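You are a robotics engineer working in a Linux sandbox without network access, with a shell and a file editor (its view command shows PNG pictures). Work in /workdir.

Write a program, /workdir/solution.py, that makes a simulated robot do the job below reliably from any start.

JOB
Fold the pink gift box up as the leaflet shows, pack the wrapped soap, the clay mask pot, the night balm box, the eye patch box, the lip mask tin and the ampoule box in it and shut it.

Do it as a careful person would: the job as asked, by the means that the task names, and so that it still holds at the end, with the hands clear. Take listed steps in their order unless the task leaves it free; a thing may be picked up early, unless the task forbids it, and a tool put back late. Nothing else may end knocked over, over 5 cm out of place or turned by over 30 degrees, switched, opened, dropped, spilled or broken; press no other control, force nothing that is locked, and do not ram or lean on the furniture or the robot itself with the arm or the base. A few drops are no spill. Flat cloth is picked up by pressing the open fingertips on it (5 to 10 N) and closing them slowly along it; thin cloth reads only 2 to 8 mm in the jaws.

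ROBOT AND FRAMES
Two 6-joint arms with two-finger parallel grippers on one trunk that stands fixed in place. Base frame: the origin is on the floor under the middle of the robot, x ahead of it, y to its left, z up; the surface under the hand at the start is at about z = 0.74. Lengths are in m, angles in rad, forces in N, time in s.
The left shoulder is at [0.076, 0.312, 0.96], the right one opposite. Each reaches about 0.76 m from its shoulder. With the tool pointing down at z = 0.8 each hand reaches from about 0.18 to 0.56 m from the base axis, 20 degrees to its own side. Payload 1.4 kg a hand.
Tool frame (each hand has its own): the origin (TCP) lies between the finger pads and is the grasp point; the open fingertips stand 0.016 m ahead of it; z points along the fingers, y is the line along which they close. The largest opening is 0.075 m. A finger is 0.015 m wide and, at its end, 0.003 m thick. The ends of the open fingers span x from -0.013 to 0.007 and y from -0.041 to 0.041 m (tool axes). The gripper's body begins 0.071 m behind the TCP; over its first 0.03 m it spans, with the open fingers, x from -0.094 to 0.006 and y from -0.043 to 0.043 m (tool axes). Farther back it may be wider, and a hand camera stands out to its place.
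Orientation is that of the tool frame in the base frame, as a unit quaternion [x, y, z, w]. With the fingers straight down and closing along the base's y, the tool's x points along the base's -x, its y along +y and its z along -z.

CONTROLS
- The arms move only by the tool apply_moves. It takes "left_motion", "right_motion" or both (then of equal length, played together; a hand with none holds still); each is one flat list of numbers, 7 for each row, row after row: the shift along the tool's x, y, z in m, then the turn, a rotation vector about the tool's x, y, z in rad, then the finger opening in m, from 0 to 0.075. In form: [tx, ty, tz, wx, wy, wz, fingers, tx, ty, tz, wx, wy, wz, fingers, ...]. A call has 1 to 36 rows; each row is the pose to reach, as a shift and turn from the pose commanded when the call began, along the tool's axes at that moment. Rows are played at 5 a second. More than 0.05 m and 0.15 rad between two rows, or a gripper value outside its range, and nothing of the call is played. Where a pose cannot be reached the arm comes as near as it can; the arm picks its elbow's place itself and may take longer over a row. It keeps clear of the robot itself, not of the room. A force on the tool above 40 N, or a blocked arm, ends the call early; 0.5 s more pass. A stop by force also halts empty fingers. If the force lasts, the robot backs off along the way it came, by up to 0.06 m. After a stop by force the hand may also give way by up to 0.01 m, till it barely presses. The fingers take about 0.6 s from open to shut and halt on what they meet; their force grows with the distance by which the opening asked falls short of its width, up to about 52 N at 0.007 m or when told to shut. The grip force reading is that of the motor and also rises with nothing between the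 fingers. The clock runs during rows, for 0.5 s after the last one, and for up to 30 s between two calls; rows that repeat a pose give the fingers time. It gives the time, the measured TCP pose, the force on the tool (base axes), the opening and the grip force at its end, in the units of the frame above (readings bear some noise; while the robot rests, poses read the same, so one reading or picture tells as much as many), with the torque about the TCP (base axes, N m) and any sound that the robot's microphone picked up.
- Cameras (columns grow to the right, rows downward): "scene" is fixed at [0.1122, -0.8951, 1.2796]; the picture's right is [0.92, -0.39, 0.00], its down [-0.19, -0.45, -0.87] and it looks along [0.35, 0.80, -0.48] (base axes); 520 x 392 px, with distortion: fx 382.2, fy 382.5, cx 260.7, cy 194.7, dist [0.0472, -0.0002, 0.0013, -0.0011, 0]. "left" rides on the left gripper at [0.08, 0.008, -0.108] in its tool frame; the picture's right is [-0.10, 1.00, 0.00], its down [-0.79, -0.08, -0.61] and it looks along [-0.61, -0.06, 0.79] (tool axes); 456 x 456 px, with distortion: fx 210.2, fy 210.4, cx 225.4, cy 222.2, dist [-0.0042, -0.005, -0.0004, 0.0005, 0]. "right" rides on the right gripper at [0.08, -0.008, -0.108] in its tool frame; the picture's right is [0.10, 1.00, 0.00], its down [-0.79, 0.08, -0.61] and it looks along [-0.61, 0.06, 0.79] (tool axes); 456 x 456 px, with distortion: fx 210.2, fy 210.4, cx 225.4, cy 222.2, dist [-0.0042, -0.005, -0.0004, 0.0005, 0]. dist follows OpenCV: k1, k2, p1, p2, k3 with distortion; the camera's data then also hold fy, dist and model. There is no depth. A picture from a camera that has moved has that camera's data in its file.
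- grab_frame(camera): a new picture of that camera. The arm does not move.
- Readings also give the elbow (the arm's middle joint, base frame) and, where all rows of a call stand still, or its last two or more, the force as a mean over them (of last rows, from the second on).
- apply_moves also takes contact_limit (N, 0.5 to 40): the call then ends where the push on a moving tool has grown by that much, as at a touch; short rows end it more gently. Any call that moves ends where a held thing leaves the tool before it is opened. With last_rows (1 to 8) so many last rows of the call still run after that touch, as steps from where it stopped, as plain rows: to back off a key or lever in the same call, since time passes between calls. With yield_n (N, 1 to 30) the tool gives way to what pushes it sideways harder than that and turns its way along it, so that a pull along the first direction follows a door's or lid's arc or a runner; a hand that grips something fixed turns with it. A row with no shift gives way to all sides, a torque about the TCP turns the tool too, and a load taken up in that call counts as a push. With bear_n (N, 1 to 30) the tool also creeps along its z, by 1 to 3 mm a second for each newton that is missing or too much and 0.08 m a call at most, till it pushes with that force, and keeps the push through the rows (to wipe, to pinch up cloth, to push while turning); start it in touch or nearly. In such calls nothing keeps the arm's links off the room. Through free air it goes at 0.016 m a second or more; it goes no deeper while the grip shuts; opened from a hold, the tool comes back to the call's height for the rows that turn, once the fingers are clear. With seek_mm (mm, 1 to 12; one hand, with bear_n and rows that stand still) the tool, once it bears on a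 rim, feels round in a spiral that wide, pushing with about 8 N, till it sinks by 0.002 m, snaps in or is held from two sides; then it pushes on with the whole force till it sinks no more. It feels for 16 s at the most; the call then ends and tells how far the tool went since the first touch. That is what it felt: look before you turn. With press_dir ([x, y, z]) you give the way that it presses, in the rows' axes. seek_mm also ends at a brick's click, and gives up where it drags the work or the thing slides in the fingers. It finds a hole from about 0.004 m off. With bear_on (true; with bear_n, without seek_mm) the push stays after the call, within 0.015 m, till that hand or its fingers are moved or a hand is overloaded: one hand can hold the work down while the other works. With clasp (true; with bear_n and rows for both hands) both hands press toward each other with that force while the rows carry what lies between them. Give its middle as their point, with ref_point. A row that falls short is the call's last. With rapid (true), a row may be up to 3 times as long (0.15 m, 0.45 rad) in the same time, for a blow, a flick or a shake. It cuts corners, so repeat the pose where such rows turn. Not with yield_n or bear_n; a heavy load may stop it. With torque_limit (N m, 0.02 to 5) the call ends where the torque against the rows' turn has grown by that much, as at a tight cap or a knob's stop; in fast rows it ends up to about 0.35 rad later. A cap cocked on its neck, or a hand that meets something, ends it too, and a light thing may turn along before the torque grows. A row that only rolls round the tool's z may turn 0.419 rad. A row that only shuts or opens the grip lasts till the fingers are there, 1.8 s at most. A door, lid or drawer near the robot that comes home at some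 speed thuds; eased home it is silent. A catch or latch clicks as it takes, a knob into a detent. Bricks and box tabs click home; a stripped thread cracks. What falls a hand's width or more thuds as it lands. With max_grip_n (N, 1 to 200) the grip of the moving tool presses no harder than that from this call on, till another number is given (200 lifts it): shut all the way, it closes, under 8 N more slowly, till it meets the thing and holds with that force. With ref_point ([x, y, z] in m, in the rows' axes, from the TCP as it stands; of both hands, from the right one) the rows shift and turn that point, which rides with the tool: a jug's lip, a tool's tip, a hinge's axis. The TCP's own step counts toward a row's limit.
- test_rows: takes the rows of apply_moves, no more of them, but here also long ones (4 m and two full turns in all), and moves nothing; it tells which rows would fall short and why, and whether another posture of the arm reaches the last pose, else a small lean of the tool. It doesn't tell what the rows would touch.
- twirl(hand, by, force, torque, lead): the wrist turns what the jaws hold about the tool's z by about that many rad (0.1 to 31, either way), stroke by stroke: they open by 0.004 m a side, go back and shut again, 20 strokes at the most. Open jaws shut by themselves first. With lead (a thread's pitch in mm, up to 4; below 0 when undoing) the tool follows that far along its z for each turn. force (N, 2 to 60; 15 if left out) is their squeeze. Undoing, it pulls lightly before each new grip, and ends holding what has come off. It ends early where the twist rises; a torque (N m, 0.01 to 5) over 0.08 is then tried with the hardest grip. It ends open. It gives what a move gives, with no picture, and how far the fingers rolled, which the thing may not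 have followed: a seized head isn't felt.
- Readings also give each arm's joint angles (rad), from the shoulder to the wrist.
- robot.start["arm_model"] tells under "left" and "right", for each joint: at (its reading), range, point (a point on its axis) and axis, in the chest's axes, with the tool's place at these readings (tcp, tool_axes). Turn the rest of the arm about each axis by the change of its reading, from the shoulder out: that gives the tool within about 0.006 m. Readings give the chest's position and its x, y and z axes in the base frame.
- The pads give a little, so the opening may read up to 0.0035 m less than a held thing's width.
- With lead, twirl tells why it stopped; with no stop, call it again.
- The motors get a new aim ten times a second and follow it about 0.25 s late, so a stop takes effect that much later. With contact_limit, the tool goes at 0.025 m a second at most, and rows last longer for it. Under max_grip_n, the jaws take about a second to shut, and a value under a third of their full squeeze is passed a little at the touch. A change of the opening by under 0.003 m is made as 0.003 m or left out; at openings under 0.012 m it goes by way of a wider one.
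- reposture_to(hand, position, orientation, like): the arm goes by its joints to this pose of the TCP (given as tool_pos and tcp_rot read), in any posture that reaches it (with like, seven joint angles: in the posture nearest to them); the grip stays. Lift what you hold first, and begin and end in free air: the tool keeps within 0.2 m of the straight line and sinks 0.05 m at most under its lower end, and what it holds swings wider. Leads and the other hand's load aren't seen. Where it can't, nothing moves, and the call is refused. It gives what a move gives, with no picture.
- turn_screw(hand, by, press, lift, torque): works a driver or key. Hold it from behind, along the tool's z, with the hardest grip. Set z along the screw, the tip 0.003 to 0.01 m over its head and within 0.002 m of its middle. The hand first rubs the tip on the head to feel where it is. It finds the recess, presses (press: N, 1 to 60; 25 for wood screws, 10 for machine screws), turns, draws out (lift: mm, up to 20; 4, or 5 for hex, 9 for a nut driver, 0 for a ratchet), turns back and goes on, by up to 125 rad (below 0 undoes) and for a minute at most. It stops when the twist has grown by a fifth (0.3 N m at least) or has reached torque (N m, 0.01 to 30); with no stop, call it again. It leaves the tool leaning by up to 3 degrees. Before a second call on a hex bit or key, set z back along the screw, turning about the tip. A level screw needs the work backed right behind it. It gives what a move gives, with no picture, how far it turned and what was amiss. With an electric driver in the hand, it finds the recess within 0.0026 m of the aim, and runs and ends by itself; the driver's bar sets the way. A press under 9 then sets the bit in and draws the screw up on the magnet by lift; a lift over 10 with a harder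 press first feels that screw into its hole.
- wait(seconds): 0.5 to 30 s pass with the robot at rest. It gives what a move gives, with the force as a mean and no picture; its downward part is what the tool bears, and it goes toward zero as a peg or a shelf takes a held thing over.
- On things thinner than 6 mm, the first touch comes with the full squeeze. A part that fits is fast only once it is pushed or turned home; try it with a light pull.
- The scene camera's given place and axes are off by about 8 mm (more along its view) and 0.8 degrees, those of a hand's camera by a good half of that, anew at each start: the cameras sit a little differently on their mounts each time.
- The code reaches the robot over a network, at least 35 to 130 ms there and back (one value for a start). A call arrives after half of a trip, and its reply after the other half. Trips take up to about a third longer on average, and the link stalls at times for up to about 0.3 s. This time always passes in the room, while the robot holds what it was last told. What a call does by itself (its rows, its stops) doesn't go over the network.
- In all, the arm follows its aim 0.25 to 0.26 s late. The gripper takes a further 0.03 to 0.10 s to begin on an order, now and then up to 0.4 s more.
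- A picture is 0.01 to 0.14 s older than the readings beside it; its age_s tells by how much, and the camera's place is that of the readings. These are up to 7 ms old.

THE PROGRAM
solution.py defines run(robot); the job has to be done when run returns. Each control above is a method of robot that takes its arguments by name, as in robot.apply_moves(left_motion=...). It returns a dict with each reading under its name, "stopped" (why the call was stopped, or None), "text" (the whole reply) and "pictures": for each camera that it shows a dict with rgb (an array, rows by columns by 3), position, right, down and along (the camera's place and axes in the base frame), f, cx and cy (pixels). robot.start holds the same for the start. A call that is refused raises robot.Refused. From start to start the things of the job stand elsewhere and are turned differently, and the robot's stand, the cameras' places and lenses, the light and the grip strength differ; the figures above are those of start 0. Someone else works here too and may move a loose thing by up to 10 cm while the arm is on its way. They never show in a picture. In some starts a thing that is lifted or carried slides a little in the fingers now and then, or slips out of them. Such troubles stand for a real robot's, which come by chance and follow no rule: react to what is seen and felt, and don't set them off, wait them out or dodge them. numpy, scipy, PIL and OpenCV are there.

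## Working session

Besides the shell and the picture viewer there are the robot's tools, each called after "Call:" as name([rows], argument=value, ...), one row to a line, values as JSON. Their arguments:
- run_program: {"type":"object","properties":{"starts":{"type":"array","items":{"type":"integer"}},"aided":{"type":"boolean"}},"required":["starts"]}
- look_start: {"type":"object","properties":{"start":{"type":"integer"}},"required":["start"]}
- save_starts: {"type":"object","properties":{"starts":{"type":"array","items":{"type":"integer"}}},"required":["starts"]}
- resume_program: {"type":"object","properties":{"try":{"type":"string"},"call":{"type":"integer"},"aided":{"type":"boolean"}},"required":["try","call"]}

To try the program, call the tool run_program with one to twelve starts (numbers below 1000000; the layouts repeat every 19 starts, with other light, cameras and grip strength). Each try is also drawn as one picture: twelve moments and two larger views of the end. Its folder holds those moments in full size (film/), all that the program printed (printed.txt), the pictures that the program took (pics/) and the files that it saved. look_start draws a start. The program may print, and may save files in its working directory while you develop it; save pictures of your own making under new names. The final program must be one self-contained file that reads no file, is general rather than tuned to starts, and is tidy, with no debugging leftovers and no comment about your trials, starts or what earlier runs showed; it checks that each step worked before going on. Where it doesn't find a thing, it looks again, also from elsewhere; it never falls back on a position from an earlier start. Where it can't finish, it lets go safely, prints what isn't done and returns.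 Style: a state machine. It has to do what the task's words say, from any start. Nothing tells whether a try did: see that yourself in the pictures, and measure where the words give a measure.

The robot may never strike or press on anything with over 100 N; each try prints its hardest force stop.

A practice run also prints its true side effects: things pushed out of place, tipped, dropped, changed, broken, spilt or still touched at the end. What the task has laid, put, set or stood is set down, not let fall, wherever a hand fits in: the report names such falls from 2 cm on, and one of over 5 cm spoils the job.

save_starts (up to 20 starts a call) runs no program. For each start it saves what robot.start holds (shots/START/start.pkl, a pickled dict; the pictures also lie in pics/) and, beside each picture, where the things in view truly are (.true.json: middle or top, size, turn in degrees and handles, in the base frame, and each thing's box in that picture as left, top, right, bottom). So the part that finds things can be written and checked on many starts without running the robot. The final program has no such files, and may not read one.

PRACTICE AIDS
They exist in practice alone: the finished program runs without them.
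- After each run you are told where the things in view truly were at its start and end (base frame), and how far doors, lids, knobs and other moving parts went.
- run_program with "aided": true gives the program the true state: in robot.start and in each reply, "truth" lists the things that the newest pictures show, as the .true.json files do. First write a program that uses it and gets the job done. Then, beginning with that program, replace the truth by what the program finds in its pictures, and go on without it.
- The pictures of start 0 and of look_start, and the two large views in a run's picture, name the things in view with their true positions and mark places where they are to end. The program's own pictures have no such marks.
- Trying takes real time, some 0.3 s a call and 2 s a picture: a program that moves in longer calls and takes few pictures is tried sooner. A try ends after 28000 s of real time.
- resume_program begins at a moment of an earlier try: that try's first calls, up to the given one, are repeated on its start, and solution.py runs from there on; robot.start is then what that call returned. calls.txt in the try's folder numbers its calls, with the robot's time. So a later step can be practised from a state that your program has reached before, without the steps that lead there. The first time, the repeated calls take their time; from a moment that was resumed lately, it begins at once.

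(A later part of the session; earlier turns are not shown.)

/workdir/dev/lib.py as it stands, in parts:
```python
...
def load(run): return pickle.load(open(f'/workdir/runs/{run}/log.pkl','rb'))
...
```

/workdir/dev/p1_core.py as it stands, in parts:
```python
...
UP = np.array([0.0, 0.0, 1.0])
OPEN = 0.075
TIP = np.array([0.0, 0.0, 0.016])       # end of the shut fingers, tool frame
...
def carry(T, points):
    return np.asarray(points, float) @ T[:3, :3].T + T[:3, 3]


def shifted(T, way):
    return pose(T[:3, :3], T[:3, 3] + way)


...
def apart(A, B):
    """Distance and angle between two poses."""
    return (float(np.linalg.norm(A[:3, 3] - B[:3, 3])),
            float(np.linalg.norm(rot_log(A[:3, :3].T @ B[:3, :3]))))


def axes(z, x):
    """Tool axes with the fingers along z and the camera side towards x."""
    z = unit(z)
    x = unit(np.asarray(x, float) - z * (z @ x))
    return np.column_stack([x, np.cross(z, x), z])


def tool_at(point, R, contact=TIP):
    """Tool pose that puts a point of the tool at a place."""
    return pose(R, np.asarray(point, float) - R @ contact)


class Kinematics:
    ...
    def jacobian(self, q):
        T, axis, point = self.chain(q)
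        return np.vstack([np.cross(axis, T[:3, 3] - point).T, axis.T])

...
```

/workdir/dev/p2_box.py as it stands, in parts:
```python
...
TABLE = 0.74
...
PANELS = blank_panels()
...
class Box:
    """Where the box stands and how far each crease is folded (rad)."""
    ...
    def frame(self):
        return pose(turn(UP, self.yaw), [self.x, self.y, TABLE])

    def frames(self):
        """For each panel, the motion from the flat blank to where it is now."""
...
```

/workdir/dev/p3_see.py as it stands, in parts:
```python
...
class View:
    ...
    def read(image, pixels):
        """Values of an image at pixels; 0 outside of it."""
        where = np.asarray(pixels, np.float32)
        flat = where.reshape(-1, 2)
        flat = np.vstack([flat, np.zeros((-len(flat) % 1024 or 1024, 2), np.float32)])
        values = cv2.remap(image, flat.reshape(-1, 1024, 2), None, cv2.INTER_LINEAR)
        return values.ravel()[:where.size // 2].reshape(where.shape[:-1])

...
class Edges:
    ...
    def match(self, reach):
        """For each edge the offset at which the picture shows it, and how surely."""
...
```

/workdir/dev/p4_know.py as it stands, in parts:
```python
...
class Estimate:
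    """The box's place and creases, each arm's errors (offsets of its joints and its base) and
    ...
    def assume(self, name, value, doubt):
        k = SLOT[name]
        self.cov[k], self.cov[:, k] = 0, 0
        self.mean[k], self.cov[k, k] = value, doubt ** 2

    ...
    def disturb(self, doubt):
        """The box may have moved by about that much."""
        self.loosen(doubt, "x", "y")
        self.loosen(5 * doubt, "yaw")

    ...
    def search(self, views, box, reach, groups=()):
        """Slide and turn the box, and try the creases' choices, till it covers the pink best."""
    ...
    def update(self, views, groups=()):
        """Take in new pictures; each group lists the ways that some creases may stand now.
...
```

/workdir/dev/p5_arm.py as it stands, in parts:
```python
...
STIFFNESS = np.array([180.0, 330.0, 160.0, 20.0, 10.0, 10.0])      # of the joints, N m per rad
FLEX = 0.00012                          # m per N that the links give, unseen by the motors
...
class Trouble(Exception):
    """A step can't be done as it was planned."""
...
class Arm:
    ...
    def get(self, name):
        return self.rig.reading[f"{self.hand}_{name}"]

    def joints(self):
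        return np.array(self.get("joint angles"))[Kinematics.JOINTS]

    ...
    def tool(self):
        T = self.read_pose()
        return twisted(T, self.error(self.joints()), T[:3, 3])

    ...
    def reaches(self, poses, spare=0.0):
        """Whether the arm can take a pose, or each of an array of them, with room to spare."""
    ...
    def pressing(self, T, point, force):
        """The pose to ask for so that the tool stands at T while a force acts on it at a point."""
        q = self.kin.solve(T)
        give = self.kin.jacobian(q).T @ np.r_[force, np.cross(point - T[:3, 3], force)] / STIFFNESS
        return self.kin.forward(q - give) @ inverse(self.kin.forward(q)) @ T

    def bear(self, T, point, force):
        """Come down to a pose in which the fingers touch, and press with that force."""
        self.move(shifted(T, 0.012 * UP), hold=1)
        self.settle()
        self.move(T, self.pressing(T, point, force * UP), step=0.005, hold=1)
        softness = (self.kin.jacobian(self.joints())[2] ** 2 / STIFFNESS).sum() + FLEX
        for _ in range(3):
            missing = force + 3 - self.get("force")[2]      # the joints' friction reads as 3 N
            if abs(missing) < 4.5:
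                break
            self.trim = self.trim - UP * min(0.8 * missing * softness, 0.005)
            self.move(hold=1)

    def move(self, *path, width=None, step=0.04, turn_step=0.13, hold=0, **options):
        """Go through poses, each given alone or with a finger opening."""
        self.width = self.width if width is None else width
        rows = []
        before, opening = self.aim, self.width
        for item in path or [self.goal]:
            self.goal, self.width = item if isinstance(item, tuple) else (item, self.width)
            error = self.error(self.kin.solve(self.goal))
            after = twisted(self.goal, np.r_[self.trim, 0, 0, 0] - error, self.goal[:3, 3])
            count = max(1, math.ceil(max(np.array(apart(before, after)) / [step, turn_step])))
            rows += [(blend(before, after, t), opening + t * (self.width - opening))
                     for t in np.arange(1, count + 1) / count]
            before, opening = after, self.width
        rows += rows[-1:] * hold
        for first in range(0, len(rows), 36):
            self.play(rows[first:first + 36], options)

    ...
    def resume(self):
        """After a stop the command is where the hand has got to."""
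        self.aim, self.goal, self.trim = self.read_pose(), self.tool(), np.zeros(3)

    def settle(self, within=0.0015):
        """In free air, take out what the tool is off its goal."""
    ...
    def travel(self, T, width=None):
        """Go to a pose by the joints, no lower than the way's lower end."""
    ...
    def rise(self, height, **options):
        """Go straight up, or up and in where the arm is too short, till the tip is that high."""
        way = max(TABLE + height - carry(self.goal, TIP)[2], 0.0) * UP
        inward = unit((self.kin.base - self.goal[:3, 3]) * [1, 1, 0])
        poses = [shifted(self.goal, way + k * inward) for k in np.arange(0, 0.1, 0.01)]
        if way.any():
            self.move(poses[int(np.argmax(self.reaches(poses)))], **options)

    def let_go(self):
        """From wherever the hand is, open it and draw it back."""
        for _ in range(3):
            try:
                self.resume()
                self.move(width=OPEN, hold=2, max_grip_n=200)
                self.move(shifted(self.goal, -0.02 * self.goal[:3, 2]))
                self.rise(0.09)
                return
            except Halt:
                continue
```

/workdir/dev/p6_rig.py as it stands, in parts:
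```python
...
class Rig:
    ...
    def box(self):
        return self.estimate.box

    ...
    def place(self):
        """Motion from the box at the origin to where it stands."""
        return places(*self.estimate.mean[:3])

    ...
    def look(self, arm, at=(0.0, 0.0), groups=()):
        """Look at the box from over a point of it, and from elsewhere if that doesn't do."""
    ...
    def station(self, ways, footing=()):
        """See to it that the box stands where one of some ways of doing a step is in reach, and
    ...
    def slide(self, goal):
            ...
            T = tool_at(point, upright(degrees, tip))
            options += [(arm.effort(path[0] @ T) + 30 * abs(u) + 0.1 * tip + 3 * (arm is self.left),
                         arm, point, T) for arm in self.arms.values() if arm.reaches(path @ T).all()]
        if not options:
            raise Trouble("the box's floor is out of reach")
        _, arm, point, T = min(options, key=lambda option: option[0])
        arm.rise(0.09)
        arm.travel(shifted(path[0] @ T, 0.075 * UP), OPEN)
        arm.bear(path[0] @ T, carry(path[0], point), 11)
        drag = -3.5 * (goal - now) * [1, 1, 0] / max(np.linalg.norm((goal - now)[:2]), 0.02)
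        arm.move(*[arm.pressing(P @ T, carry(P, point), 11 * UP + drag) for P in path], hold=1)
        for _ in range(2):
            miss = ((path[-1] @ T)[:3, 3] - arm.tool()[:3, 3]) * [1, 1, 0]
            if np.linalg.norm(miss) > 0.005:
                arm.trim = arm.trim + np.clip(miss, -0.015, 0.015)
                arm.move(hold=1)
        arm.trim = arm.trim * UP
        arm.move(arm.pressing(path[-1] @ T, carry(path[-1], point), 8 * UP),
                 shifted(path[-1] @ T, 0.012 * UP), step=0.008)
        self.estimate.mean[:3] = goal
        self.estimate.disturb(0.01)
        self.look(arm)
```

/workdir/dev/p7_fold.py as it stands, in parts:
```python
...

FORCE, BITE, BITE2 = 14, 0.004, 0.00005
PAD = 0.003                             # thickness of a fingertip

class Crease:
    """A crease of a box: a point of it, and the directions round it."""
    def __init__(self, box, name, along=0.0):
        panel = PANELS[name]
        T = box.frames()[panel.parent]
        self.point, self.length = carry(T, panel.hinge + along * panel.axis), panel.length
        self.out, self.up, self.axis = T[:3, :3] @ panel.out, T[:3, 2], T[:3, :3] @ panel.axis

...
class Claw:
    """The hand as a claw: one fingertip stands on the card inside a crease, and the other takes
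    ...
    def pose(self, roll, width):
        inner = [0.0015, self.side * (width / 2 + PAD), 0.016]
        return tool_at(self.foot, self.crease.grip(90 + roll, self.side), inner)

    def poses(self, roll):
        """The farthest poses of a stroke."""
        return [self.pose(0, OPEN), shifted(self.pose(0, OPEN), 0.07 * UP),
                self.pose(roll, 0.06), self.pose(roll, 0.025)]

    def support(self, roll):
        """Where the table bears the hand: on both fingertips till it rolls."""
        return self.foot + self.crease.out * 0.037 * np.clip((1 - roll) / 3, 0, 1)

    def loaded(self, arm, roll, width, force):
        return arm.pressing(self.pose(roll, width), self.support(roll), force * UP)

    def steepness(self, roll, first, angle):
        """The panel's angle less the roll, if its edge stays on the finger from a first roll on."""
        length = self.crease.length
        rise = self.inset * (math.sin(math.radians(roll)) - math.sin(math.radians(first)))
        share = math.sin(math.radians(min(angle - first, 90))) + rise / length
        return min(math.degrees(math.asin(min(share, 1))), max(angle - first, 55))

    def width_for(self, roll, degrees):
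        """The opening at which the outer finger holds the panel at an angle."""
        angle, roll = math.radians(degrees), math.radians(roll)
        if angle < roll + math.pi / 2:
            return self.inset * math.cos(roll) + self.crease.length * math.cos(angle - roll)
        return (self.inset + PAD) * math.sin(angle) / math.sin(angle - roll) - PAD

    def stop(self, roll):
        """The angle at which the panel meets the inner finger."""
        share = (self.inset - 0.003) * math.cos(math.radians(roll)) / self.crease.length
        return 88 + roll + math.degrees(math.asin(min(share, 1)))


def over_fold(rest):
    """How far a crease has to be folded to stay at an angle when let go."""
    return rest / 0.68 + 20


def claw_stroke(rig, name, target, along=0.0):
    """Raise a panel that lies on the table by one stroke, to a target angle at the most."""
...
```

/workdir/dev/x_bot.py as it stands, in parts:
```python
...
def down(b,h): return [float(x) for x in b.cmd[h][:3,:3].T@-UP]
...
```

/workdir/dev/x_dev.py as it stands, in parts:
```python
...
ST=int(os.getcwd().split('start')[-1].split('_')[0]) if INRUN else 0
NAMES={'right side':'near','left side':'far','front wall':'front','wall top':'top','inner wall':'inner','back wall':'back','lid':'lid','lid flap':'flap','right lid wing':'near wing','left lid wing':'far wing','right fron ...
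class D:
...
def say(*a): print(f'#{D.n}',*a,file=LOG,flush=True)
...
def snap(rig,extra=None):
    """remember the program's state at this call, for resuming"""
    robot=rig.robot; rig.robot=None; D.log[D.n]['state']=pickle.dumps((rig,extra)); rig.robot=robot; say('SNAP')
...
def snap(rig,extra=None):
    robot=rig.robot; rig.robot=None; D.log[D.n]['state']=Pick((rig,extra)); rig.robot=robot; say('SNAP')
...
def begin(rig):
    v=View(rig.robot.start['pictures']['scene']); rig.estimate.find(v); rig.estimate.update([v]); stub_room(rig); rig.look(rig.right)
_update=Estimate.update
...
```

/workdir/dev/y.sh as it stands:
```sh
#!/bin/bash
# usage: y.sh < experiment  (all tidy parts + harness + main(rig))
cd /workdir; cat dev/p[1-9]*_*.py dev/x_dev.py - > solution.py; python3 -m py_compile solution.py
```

View /workdir/start0/pics/000_scene.png

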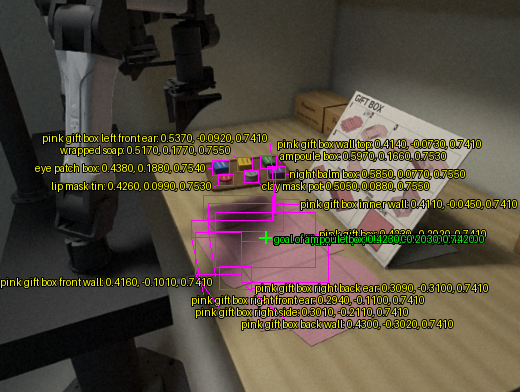

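```bash
cd /workdir && cat dev/cl.py dev/tr.sh dev/looks.sh dev/lib.py; tail -22 solution.py; head -60 runs/028_start14/log.txt | cut -c1-170
```

```text
import sys,glob,re
# summary of claw strokes
for d in sorted(glob.glob(f'/workdir/runs/{sys.argv[1]}_*')):
    print('==',d[-12:]); cur=''; name=''
    for l in open(d+'/log.txt'):
        if 'FOLD' in l: name=''.join(w[0] if i or len(l.split())>3 else w for i,w in enumerate(l.split()[2:])); print(l.strip())
        m=re.match(r'#(\d+) +(\S+) (\w) tip.* w (\S+) g (\S+) F \[(.*?)\] \[(\S+) (\S+)',l)
        if m and m[2].startswith(('claw_stroke','swing','pinch')):
            a=re.search(r' '+name+r'=(\S+)',l); cur+=f" | {a[1] if a else '.'} w{float(m[4]):.0f} g{m[5]} z{m[6].split()[2]} x{m[7]}"
        if 'STOP' in l or 'SHORT' in l or 'TROUBLE' in l: cur+=' '+l.split(None,1)[1][:5]+l.strip()[30:75]
        if 'LOOK' in l:
            p=l.split(); a=re.search(r' '+name+r' (\S+)',l); print(p[0],cur or ' (look)','=>',a[1] if a else 0,p[2][0],p[3],*p[5:8]); cur=''
    print(cur)
#!/bin/bash
# tr.sh run from to : trace without travel lines
awk -F'[# ]' -v a=${2:-0} -v b=${3:-9999} '$2>=a&&$2<=b' /workdir/runs/$1/log.txt | grep -v "  travel\|  rise\|  settle" | cut -c1-${4:-160} | sed 's/<[a-z_]* / /; s/  */ /g; s/\[ /[/g'
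#!/bin/bash
# only looks and marks of the last run
cd /workdir; n=${1:-$(ls runs | tail -1 | cut -c1-3)}
for d in runs/${n}_*; do echo == $d; grep -v " tip \[" $d/log.txt | cut -c1-${2:-150}; done
import pickle,json,glob,os,sys,time
for f in sorted(glob.glob('/workdir/dev/p[1-9]*_*.py')): exec(compile(open(f).read(),f,'exec'))
np.set_printoptions(linewidth=200,suppress=True,precision=3)
def load(run): return pickle.load(open(f'/workdir/runs/{run}/log.pkl','rb'))
def meas(l,h): return pose(Rotation.from_quat(l[h+'_tcp_rot']).as_matrix(),l[h+'_tool_pos'])
NAMES={'right side':'near','left side':'far','front wall':'front','wall top':'top','inner wall':'inner','back wall':'back','lid':'lid','lid flap':'flap','right lid wing':'near wing','left lid wing':'far wing','right front ear':'near front ear','left front ear':'far front ear','right back ear':'near back ear','left back ear':'far back ear'}
def truebox(T):
    b=T['pink gift box']; return Box(b['centre'][0],b['centre'][1],np.radians((b['yaw']+360)%360-180),{v:np.radians(T[k]['now']) for k,v in NAMES.items() if k in T})
def draw(view,box,scale=2,reach=3,gamma=0.6):
    im=cv2.resize((255*(view.rgb[...,::-1]/255.)**gamma).astype(np.uint8),None,fx=scale,fy=scale,interpolation=cv2.INTER_CUBIC)
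    e=Edges(view,box); m,s=e.match(reach)
    for p,o,l,k in zip(e.pixels,e.outline,e.line,s):
        cv2.circle(im,tuple(int(v) for v in ((p+0.5)*scale-0.5).round()),1,((0,255,0) if o else (255,0,0) if l else (255,255,0)) if k>0.2 else (0,0,255),-1)
    return im
def sheet(ims,cols,out='/workdir/v/a.png'):
    H=max(i.shape[0] for i in ims);W=max(i.shape[1] for i in ims)
    ims=[cv2.copyMakeBorder(i,0,H-i.shape[0],0,W-i.shape[1],0) for i in ims]
    while len(ims)%cols: ims.append(np.zeros_like(ims[0]))
    cv2.imwrite(out,np.vstack([np.hstack(ims[r:r+cols]) for r in range(0,len(ims),cols)]))
def truth(k):
    T={}
    for f in glob.glob(f'/workdir/shots/{k}/pics/*.true.json'):
        d=json.load(open(f)); d=d if isinstance(d,list) else d.get('things',d)
        for t in d: T[t['name'].replace('pink gift box ','')]=t
    return T
def start(k): return pickle.load(open(f'/workdir/shots/{k}/start.pkl','rb'))
class R_: pass
def mkrig(s):
    r=R_(); r.start=s; return Rig(r)
def layout_rig(k):
    src=open('/workdir/dev/x_dev.py').read(); g=globals(); g['ST']=k
    exec(src[src.index('XE=['):src.index('def begin')],g)
    rig=mkrig(start(k)); rig.estimate.place(truebox(truth(k)),0.001); stub_room(rig); return rig
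    for n in ITEMS:
        if n in T: things|=np.hypot(x-T[n]['centre'][0],y-T[n]['centre'][1])<0.065
    rig.room=Room(table,things)
def begin(rig):
    v=View(rig.robot.start['pictures']['scene']); rig.estimate.find(v); rig.estimate.update([v]); stub_room(rig); rig.look(rig.right)
_update=Estimate.update
def _logged_update(E,views,groups=()):
    before=Pick((E,[(v.camera,v.given,v.pivot,v.gain,v.free>0) for v in views],list(groups))); t=time.time()
    ok=_update(E,views,groups); D.log[D.n].setdefault('updates',[]).append(before); o=''
    if 'pink gift box' in D.T:
        b=truebox(); c=carry(E.box.frame(),[0,0.002,0]); o=f"err {np.array([(c[0]-b.x)*1000,(c[1]-b.y)*1000,np.degrees(E.mean[2]-b.yaw)]).round(1)} "
        o+=' '.join(f"{short(v)} {E.angle(v):.0f}/{D.T[k]['now']:.0f}{'' if k in D.fresh else '?'}" if k in D.T else f"{short(v)} {E.angle(v):.0f}/-" for k,v in NAMES.items() if abs(E.angle(v))>2.5 or abs(D.T.get(k,{}).get('now',0))>2.5)
    say('LOOK',ok,f'{E.agreement:.2f} at {E.mean[0]:.3f} {E.mean[1]:.3f} {np.degrees(E.mean[2]):.0f}',o,f'{time.time()-t:.1f}s')
    return ok
Estimate.update=_logged_update
def main(rig):
    begin(rig)
    for n in ('near','far'):
        say('FOLD',n)
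        try: fold_flat(rig,n,88)
        except Trouble as e: say('TROUBLE',e)
        snap(rig,n)
#0 LOOK True 0.73 at 0.401 -0.096 1 err [ 3.9 -3.  -0.2]  0.1s
#1   travel<face r tip [ 423 -102  141] err [-1  0  1] w 75.0 g 0 F [-3 -2  0] [397 -91 0 y1 t0] 
#3 LOOK True 0.66 at 0.396 -0.088 1 err [-1.2  5.2  0.1]  0.2s
#3 FOLD near
#4   travel<slide r tip [393 -90  73] err [-3 -2 -3] w 75.0 g 0 F [6 3 0] [397 -91 0 y1 t0] 
#5   bear<slide r tip [395 -88  15] err [-1  0  1] w 75.0 g 0 F [ 0 -1  2] [397 -91 0 y1 t0] 
#6   settle<bear r tip [395 -88  12] err [-1  0 -1] w 75.0 g 0 F [-5 -2  3] [397 -91 0 y1 t0] 
#7   bear<slide r tip [395 -89  -1] err [-1  6  6] w 74.9 g 0 F [ 0 -1 14] [397 -91 0 y1 t0] 
#8   slide<station r tip [409 -91   0] err [-22   3   7] w 74.9 g 0 F [-8 -3 10] [407 -91 0 y1 t0] 
#9   slide<station r tip [415 -90   0] err [-16   5   7] w 74.8 g 0 F [-9 -2 13] [413 -90 0 y1 t0] 
#10   slide<station r tip [416 -88   8] err [ 0  0 -6] w 75.0 g 0 F [ 1  0 -4] [413 -90 0 y1 t0] 
#11   rise<look r tip [421 -86 114] err [ 5  2 -6] w 75.0 g 0 F [ 1  0 -2] [413 -90 0 y1 t0] 
#12   travel<face r tip [ 432 -105  136] err [-1  0 -4] w 75.0 g 0 F [ 0  0 -3] [413 -90 0 y1 t0] 
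#14 LOOK True 0.62 at 0.414 -0.089 1 err [ 1.   3.3 -0.5]  0.2s
#15   travel<claw_stroke r tip [295 -90  68] err [-2 -2 -2] w 75.0 g 0 F [ 3  4 -2] [413 -90 0 y1 t0] 
#16   bear<claw_stroke r tip [296 -89  12] err [-2  0  0] w 75.0 g 0 F [0 0 3] [413 -90 0 y1 t0] 
#17   settle<bear r tip [297 -89  12] err [ 0  0 -1] w 75.0 g 0 F [-3 -3  2] [413 -90 0 y1 t0] 
#18   bear<claw_stroke r tip [295 -89  -1] err [ 7 -4  7] w 74.6 g 0 F [ 1  2 23] [413 -90 0 y1 t0] 
#19   bear<claw_stroke r tip [295 -88   0] err [ 8 -3  8] w 74.6 g 0 F [ 4  2 18] [413 -90 0 y1 t0] 
#20   claw_stroke<fold_flat r tip [296 -89   1] err [ 2 -4  8] w 69.5 g 11 F [-6  1 17] [413 -90 0 y1 t0] near=1
#21   claw_stroke<fold_flat r tip [309 -90  18] err [-15  -8  16] w 58.2 g 0 F [-3 -1  8] [415 -90 0 y1 t0] near=2
#22   claw_stroke<fold_flat r tip [299 -88  76] err [2 1 0] w 74.6 g 0 F [ 3  2 -2] [412 -91 0 y1 t0] near=2
#23   rise<look r tip [302 -86 118] err [ 4  2 -2] w 74.6 g 0 F [ 0  1 -2] [412 -91 0 y1 t0] near=2
#24   travel<face r tip [ 405 -102  140] err [ 1 -4 -1] w 74.6 g 0 F [-5 -3 -1] [412 -91 0 y1 t0] near=2
#26 LOOK True 0.72 at 0.411 -0.088 1 err [-1.3  5.2 -0.3] near 3/2 0.3s
#27   travel<claw_stroke r tip [293 -89  69] err [-1 -1 -1] w 74.6 g 0 F [2 2 0] [412 -91 0 y1 t0] near=2
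#28   bear<claw_stroke r tip [293 -88  12] err [-1 -1  0] w 74.6 g 0 F [0 0 2] [412 -91 0 y1 t0] near=2
#29   bear<claw_stroke r tip [290 -89  -1] err [ 6 -5  7] w 74.4 g 0 F [ 3  3 22] [412 -91 0 y1 t0] near=2
#30   bear<claw_stroke r tip [291 -87   0] err [ 7 -3  8] w 74.4 g 0 F [ 2  2 17] [412 -91 0 y1 t0] near=2
#31   claw_stroke<fold_flat r tip [293 -89   0] err [ 2 -5  7] w 68.2 g 9 F [-6  0 17] [410 -91 0 y1 t0] near=3
#32   claw_stroke<fold_flat r tip [304 -90  18] err [-17  -9  17] w 59.3 g 0 F [-4 -1  9] [414 -92 0 y0 t0] near=8
#33   claw_stroke<fold_flat r tip [294 -88  76] err [0 0 0] w 75.0 g 0 F [ 3  1 -2] [411 -92 0 y0 t0] near=8
#34   rise<look r tip [297 -86 118] err [ 3  2 -2] w 75.0 g 0 F [ 0  0 -2] [411 -92 0 y0 t0] near=8
#35   travel<face r tip [ 404 -103  141] err [ 0 -4 -1] w 75.0 g 0 F [-5 -3  0] [411 -92 0 y0 t0] near=8
#37 LOOK True 0.72 at 0.410 -0.088 0 err [-1.3  5.6  0.2] near 8/8 0.4s
#38   travel<claw_stroke r tip [293 -88  68] err [-1 -1 -2] w 75.0 g 0 F [2 3 0] [411 -92 0 y0 t0] near=8
#39   bear<claw_stroke r tip [293 -88  12] err [-1 -1  0] w 75.0 g 0 F [-1  1  2] [411 -92 0 y0 t0] near=8
#40   bear<claw_stroke r tip [290 -88  -1] err [ 6 -4  6] w 74.8 g 0 F [ 1  2 23] [411 -92 0 y0 t0] near=8
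#41   bear<claw_stroke r tip [291 -87   0] err [ 7 -3  8] w 74.6 g 0 F [ 3  3 17] [411 -92 0 y0 t0] near=8
#42   claw_stroke<fold_flat r tip [293 -88   0] err [ 3 -4  7] w 68.0 g 9 F [-5  0 17] [410 -92 0 y1 t0] near=8
#43   claw_stroke<fold_flat r tip [307 -89  18] err [-17  -8  18] w 57.1 g 0 F [-3 -1 10] [420 -94 0 y-1 t0] near=16
#44   claw_stroke<fold_flat r tip [295 -86  76] err [1 1 0] w 74.9 g 0 F [ 4  3 -2] [417 -95 0 y-1 t0] near=16
#45   rise<look r tip [296 -85 119] err [ 3  2 -1] w 74.9 g 0 F [ 0  0 -2] [417 -95 0 y-1 t0] near=16
#46   travel<face r tip [ 403 -104  141] err [ 0 -4 -1] w 74.9 g 0 F [-3 -2  0] [417 -95 0 y-1 t0] near=16
#48 LOOK True 0.72 at 0.416 -0.092 -1 err [-1.2  4.9 -0.2] near 15/16 0.4s
#49   travel<slide r tip [417 -91  76] err [1 1 0] w 74.9 g 0 F [-4 -4  1] [417 -95 0 y-1 t0] near=16
#50   bear<slide r tip [415 -92  14] err [-1  0  1] w 74.9 g 0 F [1 0 2] [417 -95 0 y-1 t0] near=16
#51   bear<slide r tip [413 -93  -1] err [11 -2  7] w 74.6 g 0 F [-3 -2 16] [417 -95 0 y-1 t0] near=16
#52   slide<station r tip [ 376 -106    0] err [37 11  8] w 74.4 g 0 F [ 4  0 12] [387 -105 0 y0 t0] near=16
#53   slide<station r tip [ 369 -109    0] err [30  8  9] w 74.2 g 0 F [ 8  4 18] [380 -108 0 y0 t0] near=16
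#54   slide<station r tip [ 366 -113   10] err [ 0 -1 -3] w 74.9 g 0 F [ 0  0 -3] [378 -108 0 y0 t0] near=16
#55   rise<look r tip [ 371 -110  116] err [ 5  3 -4] w 74.9 g 0 F [ 1  0 -2] [378 -108 0 y0 t0] near=16
#56   travel<face r tip [349 -96 136] err [ 0 -1 -4] w 74.9 g 0 F [ 0  0 -3] [378 -108 0 y0 t0] near=16
#58 LOOK True 0.50 at 0.376 -0.105 -0 err [-1.9  5.  -0.1] near 16/16 0.2s
#59   travel<slide r tip [ 375 -108   77] err [-1 -3  0] w 74.9 g 0 F [-3 -1  1] [378 -108 0 y0 t0] near=16
#60   bear<slide r tip [ 376 -108   12] err [ 0 -3 -1] w 74.9 g 0 F [-1  1  2] [378 -108 0 y0 t0] near=16
#61   settle<bear r tip [ 377 -104   13] err [ 1  1 -1] w 74.9 g 0 F [-3 -3  1] [378 -108 0 y0 t0] near=16
#62   bear<slide r tip [ 375 -104    0] err [10 -2  7] w 74.6 g 0 F [-5 -2 14] [378 -108 0 y0 t0] near=16
#63   slide<station r tip [ 367 -121   -1] err [19 15  5] w 74.4 g 0 F [ 4  7 16] [373 -116 0 y0 t0] near=16
#64   slide<station r tip [ 366 -124   10] err [ 0  1 -3] w 74.9 g 0 F [ 0  0 -3] [372 -117 0 y0 t0] near=16
```

```bash
cd /workdir && sed -n 55,127p dev/old_claw.py; python3 - <<'E'
import pickle
L=pickle.load(open('/workdir/runs/028_start14/log.pkl','rb'))
print(L[8]['last']['text'][:1500]); print(list(L[8]['pics'])); print(L[8]['T']['pink gift box']); print(L[8]['T']['lid']); print(L[8]['T']['lid flap'])
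E
```

```text
        angle, roll = math.radians(degrees), math.radians(roll)
        if angle < roll + math.pi / 2:
            return self.inset * math.cos(roll) + self.crease.length * math.cos(angle - roll)
        return (self.inset + PAD) * math.sin(angle) / math.sin(angle - roll) - PAD

    def stop(self, roll):
        """The angle at which the panel meets the inner finger."""
        share = (self.inset - 0.003) * math.cos(math.radians(roll)) / self.crease.length
        return 88 + roll + math.degrees(math.asin(min(share, 1)))


def over_fold(rest):
    """How far a crease has to be folded to stay at an angle when let go."""
    return rest / 0.68 + 20


def claw_stroke(rig, name, target, along=0.0):
    """Raise a panel that lies on the table by one stroke, to a target angle at the most."""
    arm, angle = rig.right, rig.estimate.angle(name)
    crease = Crease(rig.model, name, along)
    reach = crease.length * math.cos(math.radians(angle))
    inset = min(OPEN - 0.008 - reach, 0.055)
    footing = [crease.at(-inset - 0.012, 0), crease.at(reach + 0.012 if angle < 9 else -inset, 0)]
    for least in (32, 26) if angle < 9 else (44, 38, 32) if angle < 38 else (28, 22):
        way = rig.station([[(arm, Claw(crease, side, inset).poses(least))] for side in (1, -1)],
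                          footing)
        if way is not None:
            break
    else:
        raise Trouble(f"there is no room to bring the {name} panel within reach")
    claw = Claw(Crease(rig.box, name, along), (1, -1)[way], inset)
    roll = max(r for r in range(least, 35 if angle < 3 or angle > 60 else 51)
               if r == least or arm.reaches(claw.poses(r)).all())
    first = -2 if angle < 9 else 1 if angle < 16 else 4
    force, squeeze = (22, 6) if angle < 5 else (18, 4)
    arm.rise(0.08)
    arm.travel(shifted(claw.pose(first, OPEN), 0.07 * UP), OPEN)
    arm.bear(claw.pose(first, OPEN), claw.support(first), force)
    if angle < 38:
        arm.move(claw.loaded(arm, first, inset + reach, force), width=0, step=0.002, hold=4,
                 max_grip_n=squeeze)
        width = arm.get("gripper_width")
    else:
        width = min(claw.width_for(first, 78), OPEN)
        arm.move((claw.loaded(arm, first, width, force), width), step=0.002, max_grip_n=14)
    arm.move(*[claw.loaded(arm, r, width, force)
               for r in np.linspace(first, roll, int((roll - first) / 8) + 2)[1:]], turn_step=0.149)
    if angle + roll > 68:
        width = arm.get("gripper_width")
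        shut = min(claw.width_for(roll, min(target, claw.stop(roll))), width)
        arm.width = width
        arm.move((claw.loaded(arm, roll, shut, force), shut), step=0.002, hold=6, max_grip_n=14)
    width = arm.get("gripper_width")
    arm.width = min(width + 0.004, OPEN)
    arm.move((claw.loaded(arm, roll, width, 8), arm.width),
             (claw.loaded(arm, 0.7 * roll, OPEN, 8), OPEN), claw.loaded(arm, 8, OPEN, 6),
             shifted(claw.pose(6, OPEN), 0.012 * UP), shifted(claw.pose(0, OPEN), 0.075 * UP),
             step=0.015, max_grip_n=200)
    rig.estimate.disturb(0.01)


def fold_flat(rig, name, goal, along=0.0, at=(0.0, 0.0)):
    """Fold a panel up from the table till it stays at about the goal angle."""
    target = over_fold(goal)
    for _ in range(10):
        angle = rig.estimate.angle(name)
        if angle > goal - 5:
            return
        claw_stroke(rig, name, target, along)
        rig.look(rig.right, at, [choices(**{name: (max(angle - 10, 0), min(2 * angle + 50, 110))})])
        if angle > 60:
            target = min(target + goal - rig.estimate.angle(name), 172)
    raise Trouble(f"the {name} panel doesn't stay up")
time: 10.3
left_tool_pos: [0.2145, 0.5094, 1.0039]
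left_tcp_rot: [-0.004, 1.0, 0.004, -0.001]
left_force: [0.2, -0.4, -0.7]
left_ft_torque: [-0.02, 0.01, 0.0]
left_gripper_width: 0.075
left_grip_force: 0.1
left_joint angles: [-0.81, 0.063, 0.0, 1.667, 1.408, 1.576, -0.803]
left_elbow: [0.0849, 0.326, 1.2229]
right_tool_pos: [0.4091, -0.0809, 0.7581]
right_tcp_rot: [0.122, 0.992, 0.013, 0.025]
right_force: [-8.0, -2.6, 10.1]
right_ft_torque: [0.23, -0.06, 0.11]
right_gripper_width: 0.0749
right_grip_force: 0.1
right_joint angles: [0.492, 0.845, 0.0, 1.532, 0.709, 1.578, 0.737]
right_elbow: [0.252, -0.197, 1.1351]
right joints allow a turn about the tool's z of: [1.222, -2.967]
chest position: [-0.0004, -0.0, 0.96]
chest axes: [[1.0, 0.0, 0.0002], [0.0, 1.0, 0.0], [-0.0002, 0.0, 1.0]]
[]
{'name': 'pink gift box', 'centre': [0.407, -0.091, 0.741], 'size': [0.192, 0.149, 0.002], 'yaw': -179.0, 'tilt': 0, 'foot_top_z': [0.74, 0.742]}
{'name': 'pink gift box lid', 'centre': [0.401, -0.288, 0.741], 'moves': 'turns', 'axis': [-1.0, -0.02, 0.0], 'pivot': [0.4, -0.217, 0.741], 'now': 0.0, 'shut_open': [90.0, 0.0]}Traceback (most recent call last):
  File "<stdin>", line 3, in <module>
KeyError: 'lid flap'
```

```bash
cd /workdir && python3 - <<'E'
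import re
s=open('dev/p7_fold.py').read()
i=s.index('def claw_stroke')
s=s[:i]+'''def claw_stroke(rig, name, target, along=0.0):
    """Raise a panel that lies on the table by one stroke, to a target angle at the most."""
    arm, angle = rig.right, raised(rig, name)
    crease = Crease(rig.model, name, along)
    reach = crease.length * math.cos(math.radians(angle))
    flat, hooks = angle < 4, angle > 11
    inset = min(OPEN - reach - (0.001 if hooks else 0.007), 0.05)
    footing = [crease.at(-inset - 0.012, 0), crease.at(-inset if hooks else reach + 0.012, 0)]
    for least in (36, 28) if flat else (44, 38, 32) if angle < 45 else (28, 22):
        way = rig.station([[(arm, Claw(crease, side, inset).poses(least))] for side in (1, -1)],
                          footing)
        if way is not None:
            break
    else:
        raise Trouble(f"there is no room to bring the {name} panel within reach")
    crease = Crease(rig.box, name, along)
    claw = Claw(crease, (1, -1)[way], inset)
    roll = max(r for r in range(least, 35 if angle > 60 else 53)
               if r == least or arm.reaches(claw.poses(r)).all())
    first = 2 if hooks else -2
    force, squeeze = (P['force'], P['squeeze']) if flat else (P['force2'], 4)
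    start = claw.pose(first, OPEN)
    arm.rise(0.08)
    if hooks:
        wide = shifted(start, 0.011 * crease.out)
        arm.travel(shifted(wide, 0.07 * UP), OPEN)
        arm.move(shifted(wide, 0.02 * UP), hold=1)
        arm.settle()
        arm.move(shifted(wide, 0.004 * UP), shifted(start, 0.004 * UP), step=0.01)
        arm.lean(start, claw.support(first), force)
    else:
        arm.travel(shifted(start, 0.07 * UP), OPEN)
        arm.bear(start, claw.support(first), force)
    if angle < 45:
        arm.move(claw.loaded(arm, first, inset + reach, force), width=0, step=0.002,
                 hold=2 if hooks else 4, max_grip_n=squeeze)
        width = arm.get("gripper_width")
    else:
        width = min(claw.width_for(first, 80), OPEN)
        arm.move((claw.loaded(arm, first, width, force), width), step=0.002, max_grip_n=14)
    if flat and P['rapid']:
        arm.move(*[claw.loaded(arm, r, width, force) for r in np.linspace(first, roll, 4)[1:]],
                 step=0.14, turn_step=0.44, hold=1, rapid=True)
    else:
        for part in np.array_split(np.linspace(first, roll, int((roll - first) / 6) + 2)[1:],
                                   1 if flat else 3):
            arm.move(*[claw.loaded(arm, r, width, force) for r in part], turn_step=0.149)
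            if not flat:
                arm.keep(claw.pose(part[-1], width), force)
    if angle + roll > 62:
        width = arm.get("gripper_width")
        shut = min(claw.width_for(roll, min(target, claw.stop(roll))), width)
        arm.width = width
        arm.move((claw.loaded(arm, roll, shut, force), shut), step=0.002, hold=6, max_grip_n=14)
    width = arm.get("gripper_width")
    arm.width = min(width + 0.006, OPEN)
    arm.trim = arm.trim / 2
    arm.move((claw.loaded(arm, roll, width, 8), arm.width),
             (claw.loaded(arm, 0.7 * roll, OPEN, 8), OPEN), claw.loaded(arm, 8, OPEN, 6),
             shifted(claw.pose(6, OPEN), 0.012 * UP), shifted(claw.pose(0, OPEN), 0.075 * UP),
             step=0.015, max_grip_n=200)


def raised(rig, name):
    """The angle at which a panel's edge stands over its crease."""
    return rig.estimate.angle(name) + (rig.estimate.angle("top") if name == "inner" else 0)


def fold_flat(rig, name, goal, along=0.0, at=(0.0, 0.0)):
    """Fold a panel up from the table till it stays at about the goal angle."""
    target = over_fold(goal)
    for _ in range(10):
        angle = raised(rig, name)
        if angle > goal - 5:
            return
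        try:
            claw_stroke(rig, name, target, along)
        except Halt:
            rig.right.let_go()
        rig.estimate.disturb(0.01)
        angles = np.radians(np.arange(max(angle - 20, 0), min(2 * angle + 60, 115), 4))
        rig.look(rig.right, at, [[{"top": a / 2, name: a / 2} if name == "inner" else {name: a}
                                  for a in angles]])
        if angle > 60:
            target = min(target + goal - raised(rig, name), 172)
    raise Trouble(f"the {name} panel doesn't stay up")
'''
s=s.replace('FORCE, BITE, BITE2 = 14, 0.004, 0.00005\n',"P = dict(force=22, squeeze=6, force2=14, rapid=True)\n")
s=s.replace('''        T = box.frames()[panel.parent]
        self.point, self.length = carry(T, panel.hinge + along * panel.axis), panel.length
''','''        self.length = panel.length
        if name == "inner":     # it folds at both edges of the wall's narrow top
            panel, self.length = PANELS["top"], panel.length + PANELS["top"].length
        T = box.frames()[panel.parent]
        self.point = carry(T, panel.hinge + along * panel.axis)
''')
i=s.index('    def steepness'); j=s.index('    def width_for')
s=s[:i]+s[j:]
open('dev/p7_fold.py','w').write(s)

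s=open('dev/p5_arm.py').read()
i=s.index('    def bear'); j=s.index('    def move')
s=s[:i]+'''    def bear(self, T, point, force):
        """Come down to a pose in which the fingers touch, and press with that force."""
        self.move(shifted(T, 0.012 * UP), hold=1)
        self.settle()
        self.lean(T, point, force)

    def lean(self, T, point, force):
        """From just over a pose in which the fingers touch, press with that force."""
        self.move(shifted(T, -0.003 * UP), self.pressing(T, point, force * UP), step=0.005, hold=1)
        for _ in range(3):
            if self.keep(None, force):
                break
            self.move(hold=1)

    def keep(self, T, force):
        """While pressing down, trim the aim towards that force and towards the place of a pose.
        It tells whether the force was right already."""
        softness = (self.kin.jacobian(self.joints())[2] ** 2 / STIFFNESS).sum() + FLEX
        missing = force + 2 - self.get("force")[2]          # the joints' friction reads as 2 N
        self.trim = self.trim - UP * np.clip(0.6 * missing * softness, -0.004, 0.005)
        if T is not None:
            miss = (T[:3, 3] - self.tool()[:3, 3]) * [1, 1, 0]
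            self.trim = self.trim + np.clip(0.7 * miss, -0.008, 0.008)
        return abs(missing) < 4.5

'''+s[j:]
i=s.index('    def let_go')
s=s[:i]+'''    def let_go(self):
        """From wherever the hand is, open it, draw it back and point it down."""
        for _ in range(3):
            try:
                self.resume()
                self.move(width=OPEN, hold=2, max_grip_n=200)
                back = shifted(self.goal, -0.05 * self.goal[:3, 2] + 0.01 * UP)
                tip = carry(back, TIP)
                tip[2] = max(tip[2], TABLE + 0.09)
                self.move(back if self.reaches(back) else self.goal,
                          tool_at(tip, axes(-UP, back[:3, 0] + 0.5 * back[:3, 2] * [1, 1, 0]
                                            * back[2, 0])))
                return
            except Halt:
                continue
'''
open('dev/p5_arm.py','w').write(s)

s=open('dev/p6_rig.py').read()
i=s.index('        drag = -3.5'); j=s.index('        arm.trim = arm.trim * UP')
s=s[:i]+'''        drag = -5 * (goal - now) * [1, 1, 0] / max(np.linalg.norm((goal - now)[:2]), 0.01)
        for part in np.array_split(path, count // 8 + 1):
            arm.move(*[arm.pressing(P @ T, carry(P, point), 10 * UP + drag) for P in part])
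            arm.keep(part[-1] @ T, 10)
        for _ in range(3):
            if apart(path[-1] @ T, arm.tool())[0] > 0.006:
                arm.move(hold=1)
                arm.keep(path[-1] @ T, 10)
'''+s[j:]
s=s.replace("carry(path[0], point), 11)","carry(path[0], point), 10)")
open('dev/p6_rig.py','w').write(s)

s=open('dev/x_dev.py').read()
s=s.replace("""    say('LOOK',ok,""","""    bad=False
    if 'pink gift box' in D.T and D.n>0:
        wrong=[v for k,v in NAMES.items() if k in D.fresh and v not in('top','inner') and abs(E.angle(v)-D.T[k]['now'])>10]
        bad=not ok or wrong or np.hypot(c[0]-b.x,c[1]-b.y)>0.013 or ('inner wall' in D.fresh and abs(E.angle('top')+E.angle('inner')-np.degrees(b.folds['top']+b.folds['inner']))>14)
    say('LOOK','BAD' if bad else 'good',ok,""")
s=s.replace("""    return ok
Estimate.update=_logged_update""","""    if bad and CHEAT:
        E.mean,E.cov=mean0,cov0
        c=carry(b.frame(),[0,-0.002,0]); E.place(Box(c[0],c[1],b.yaw),0.003)
        for k,v in NAMES.items():
            if k in D.fresh: E.assume(v,np.radians(D.T[k]['now']),0.03)
        return True
    return ok
CHEAT=True
Estimate.update=_logged_update""")
s=s.replace("    ok=_update(E,views,groups);","    mean0,cov0=E.mean.copy(),E.cov.copy()\n    ok=_update(E,views,groups);")
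open('dev/x_dev.py','w').write(s)
E
cat > dev/cl.py <<'E'
import sys,glob,re
# summary of claw strokes
for d in sorted(glob.glob(f'/workdir/runs/{sys.argv[1]}*')):
    print('==',d[-12:]); cur=''; name=''; slides=0
    for l in open(d+'/log.txt'):
        if 'FOLD' in l: name=''.join(w[0] if i or len(l.split())>3 else w for i,w in enumerate(l.split()[2:])); print(l.strip())
        m=re.match(r'#(\d+) +(\S+) (\w) tip.* w (\S+) g (\S+) F \[(.*?)\] \[(\S+) (\S+)',l)
        if m and m[2].startswith(('claw_stroke','swing','pinch')):
            a=re.search(r' '+name+r'=(\S+)',l); cur+=f"|{a[1] if a else '.'} w{float(m[4]):.0f} z{m[6].split()[2]}"
        if 'STOP' in l or 'SHORT' in l or 'TROUBLE' in l: cur+=' '+l.split(None,1)[1][:5]+l.strip()[20:65]
        if 'LOOK' in l:
            p=l.split(); a=re.search(r' '+name+r' (\S+)',l)
            if not cur and p[2]!='BAD': slides+=1; continue
            print(p[0],'S'*slides,cur,'=>',a[1] if a else 0,'BAD '+p[4] if p[2]=='BAD' else ''); cur=''; slides=0
    print(cur)
E
dev/y.sh <<'E'
def main(rig):
    begin(rig)
    P.update({0:dict(force=22,squeeze=6),14:dict(force=22,squeeze=6),5:dict(force=15,squeeze=5)}[ST%19])
    for n,goal,along,at in (('near',88,0,(0,0)),('far',88,0,(0,0)),('near wing',92,None,(0,-.2)),('far wing',92,None,(0,-.2)),('flap',92,0,(0,-.22)),('inner',70,0,(0,.1))):
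        say('FOLD',n)
        if along is None: along=-0.015*PANELS[n].axis[1]
        try: fold_flat(rig,n,goal,along,at)
        except Trouble as e: say('TROUBLE',e)
        snap(rig,n)
E
```

```text
(no output)
```

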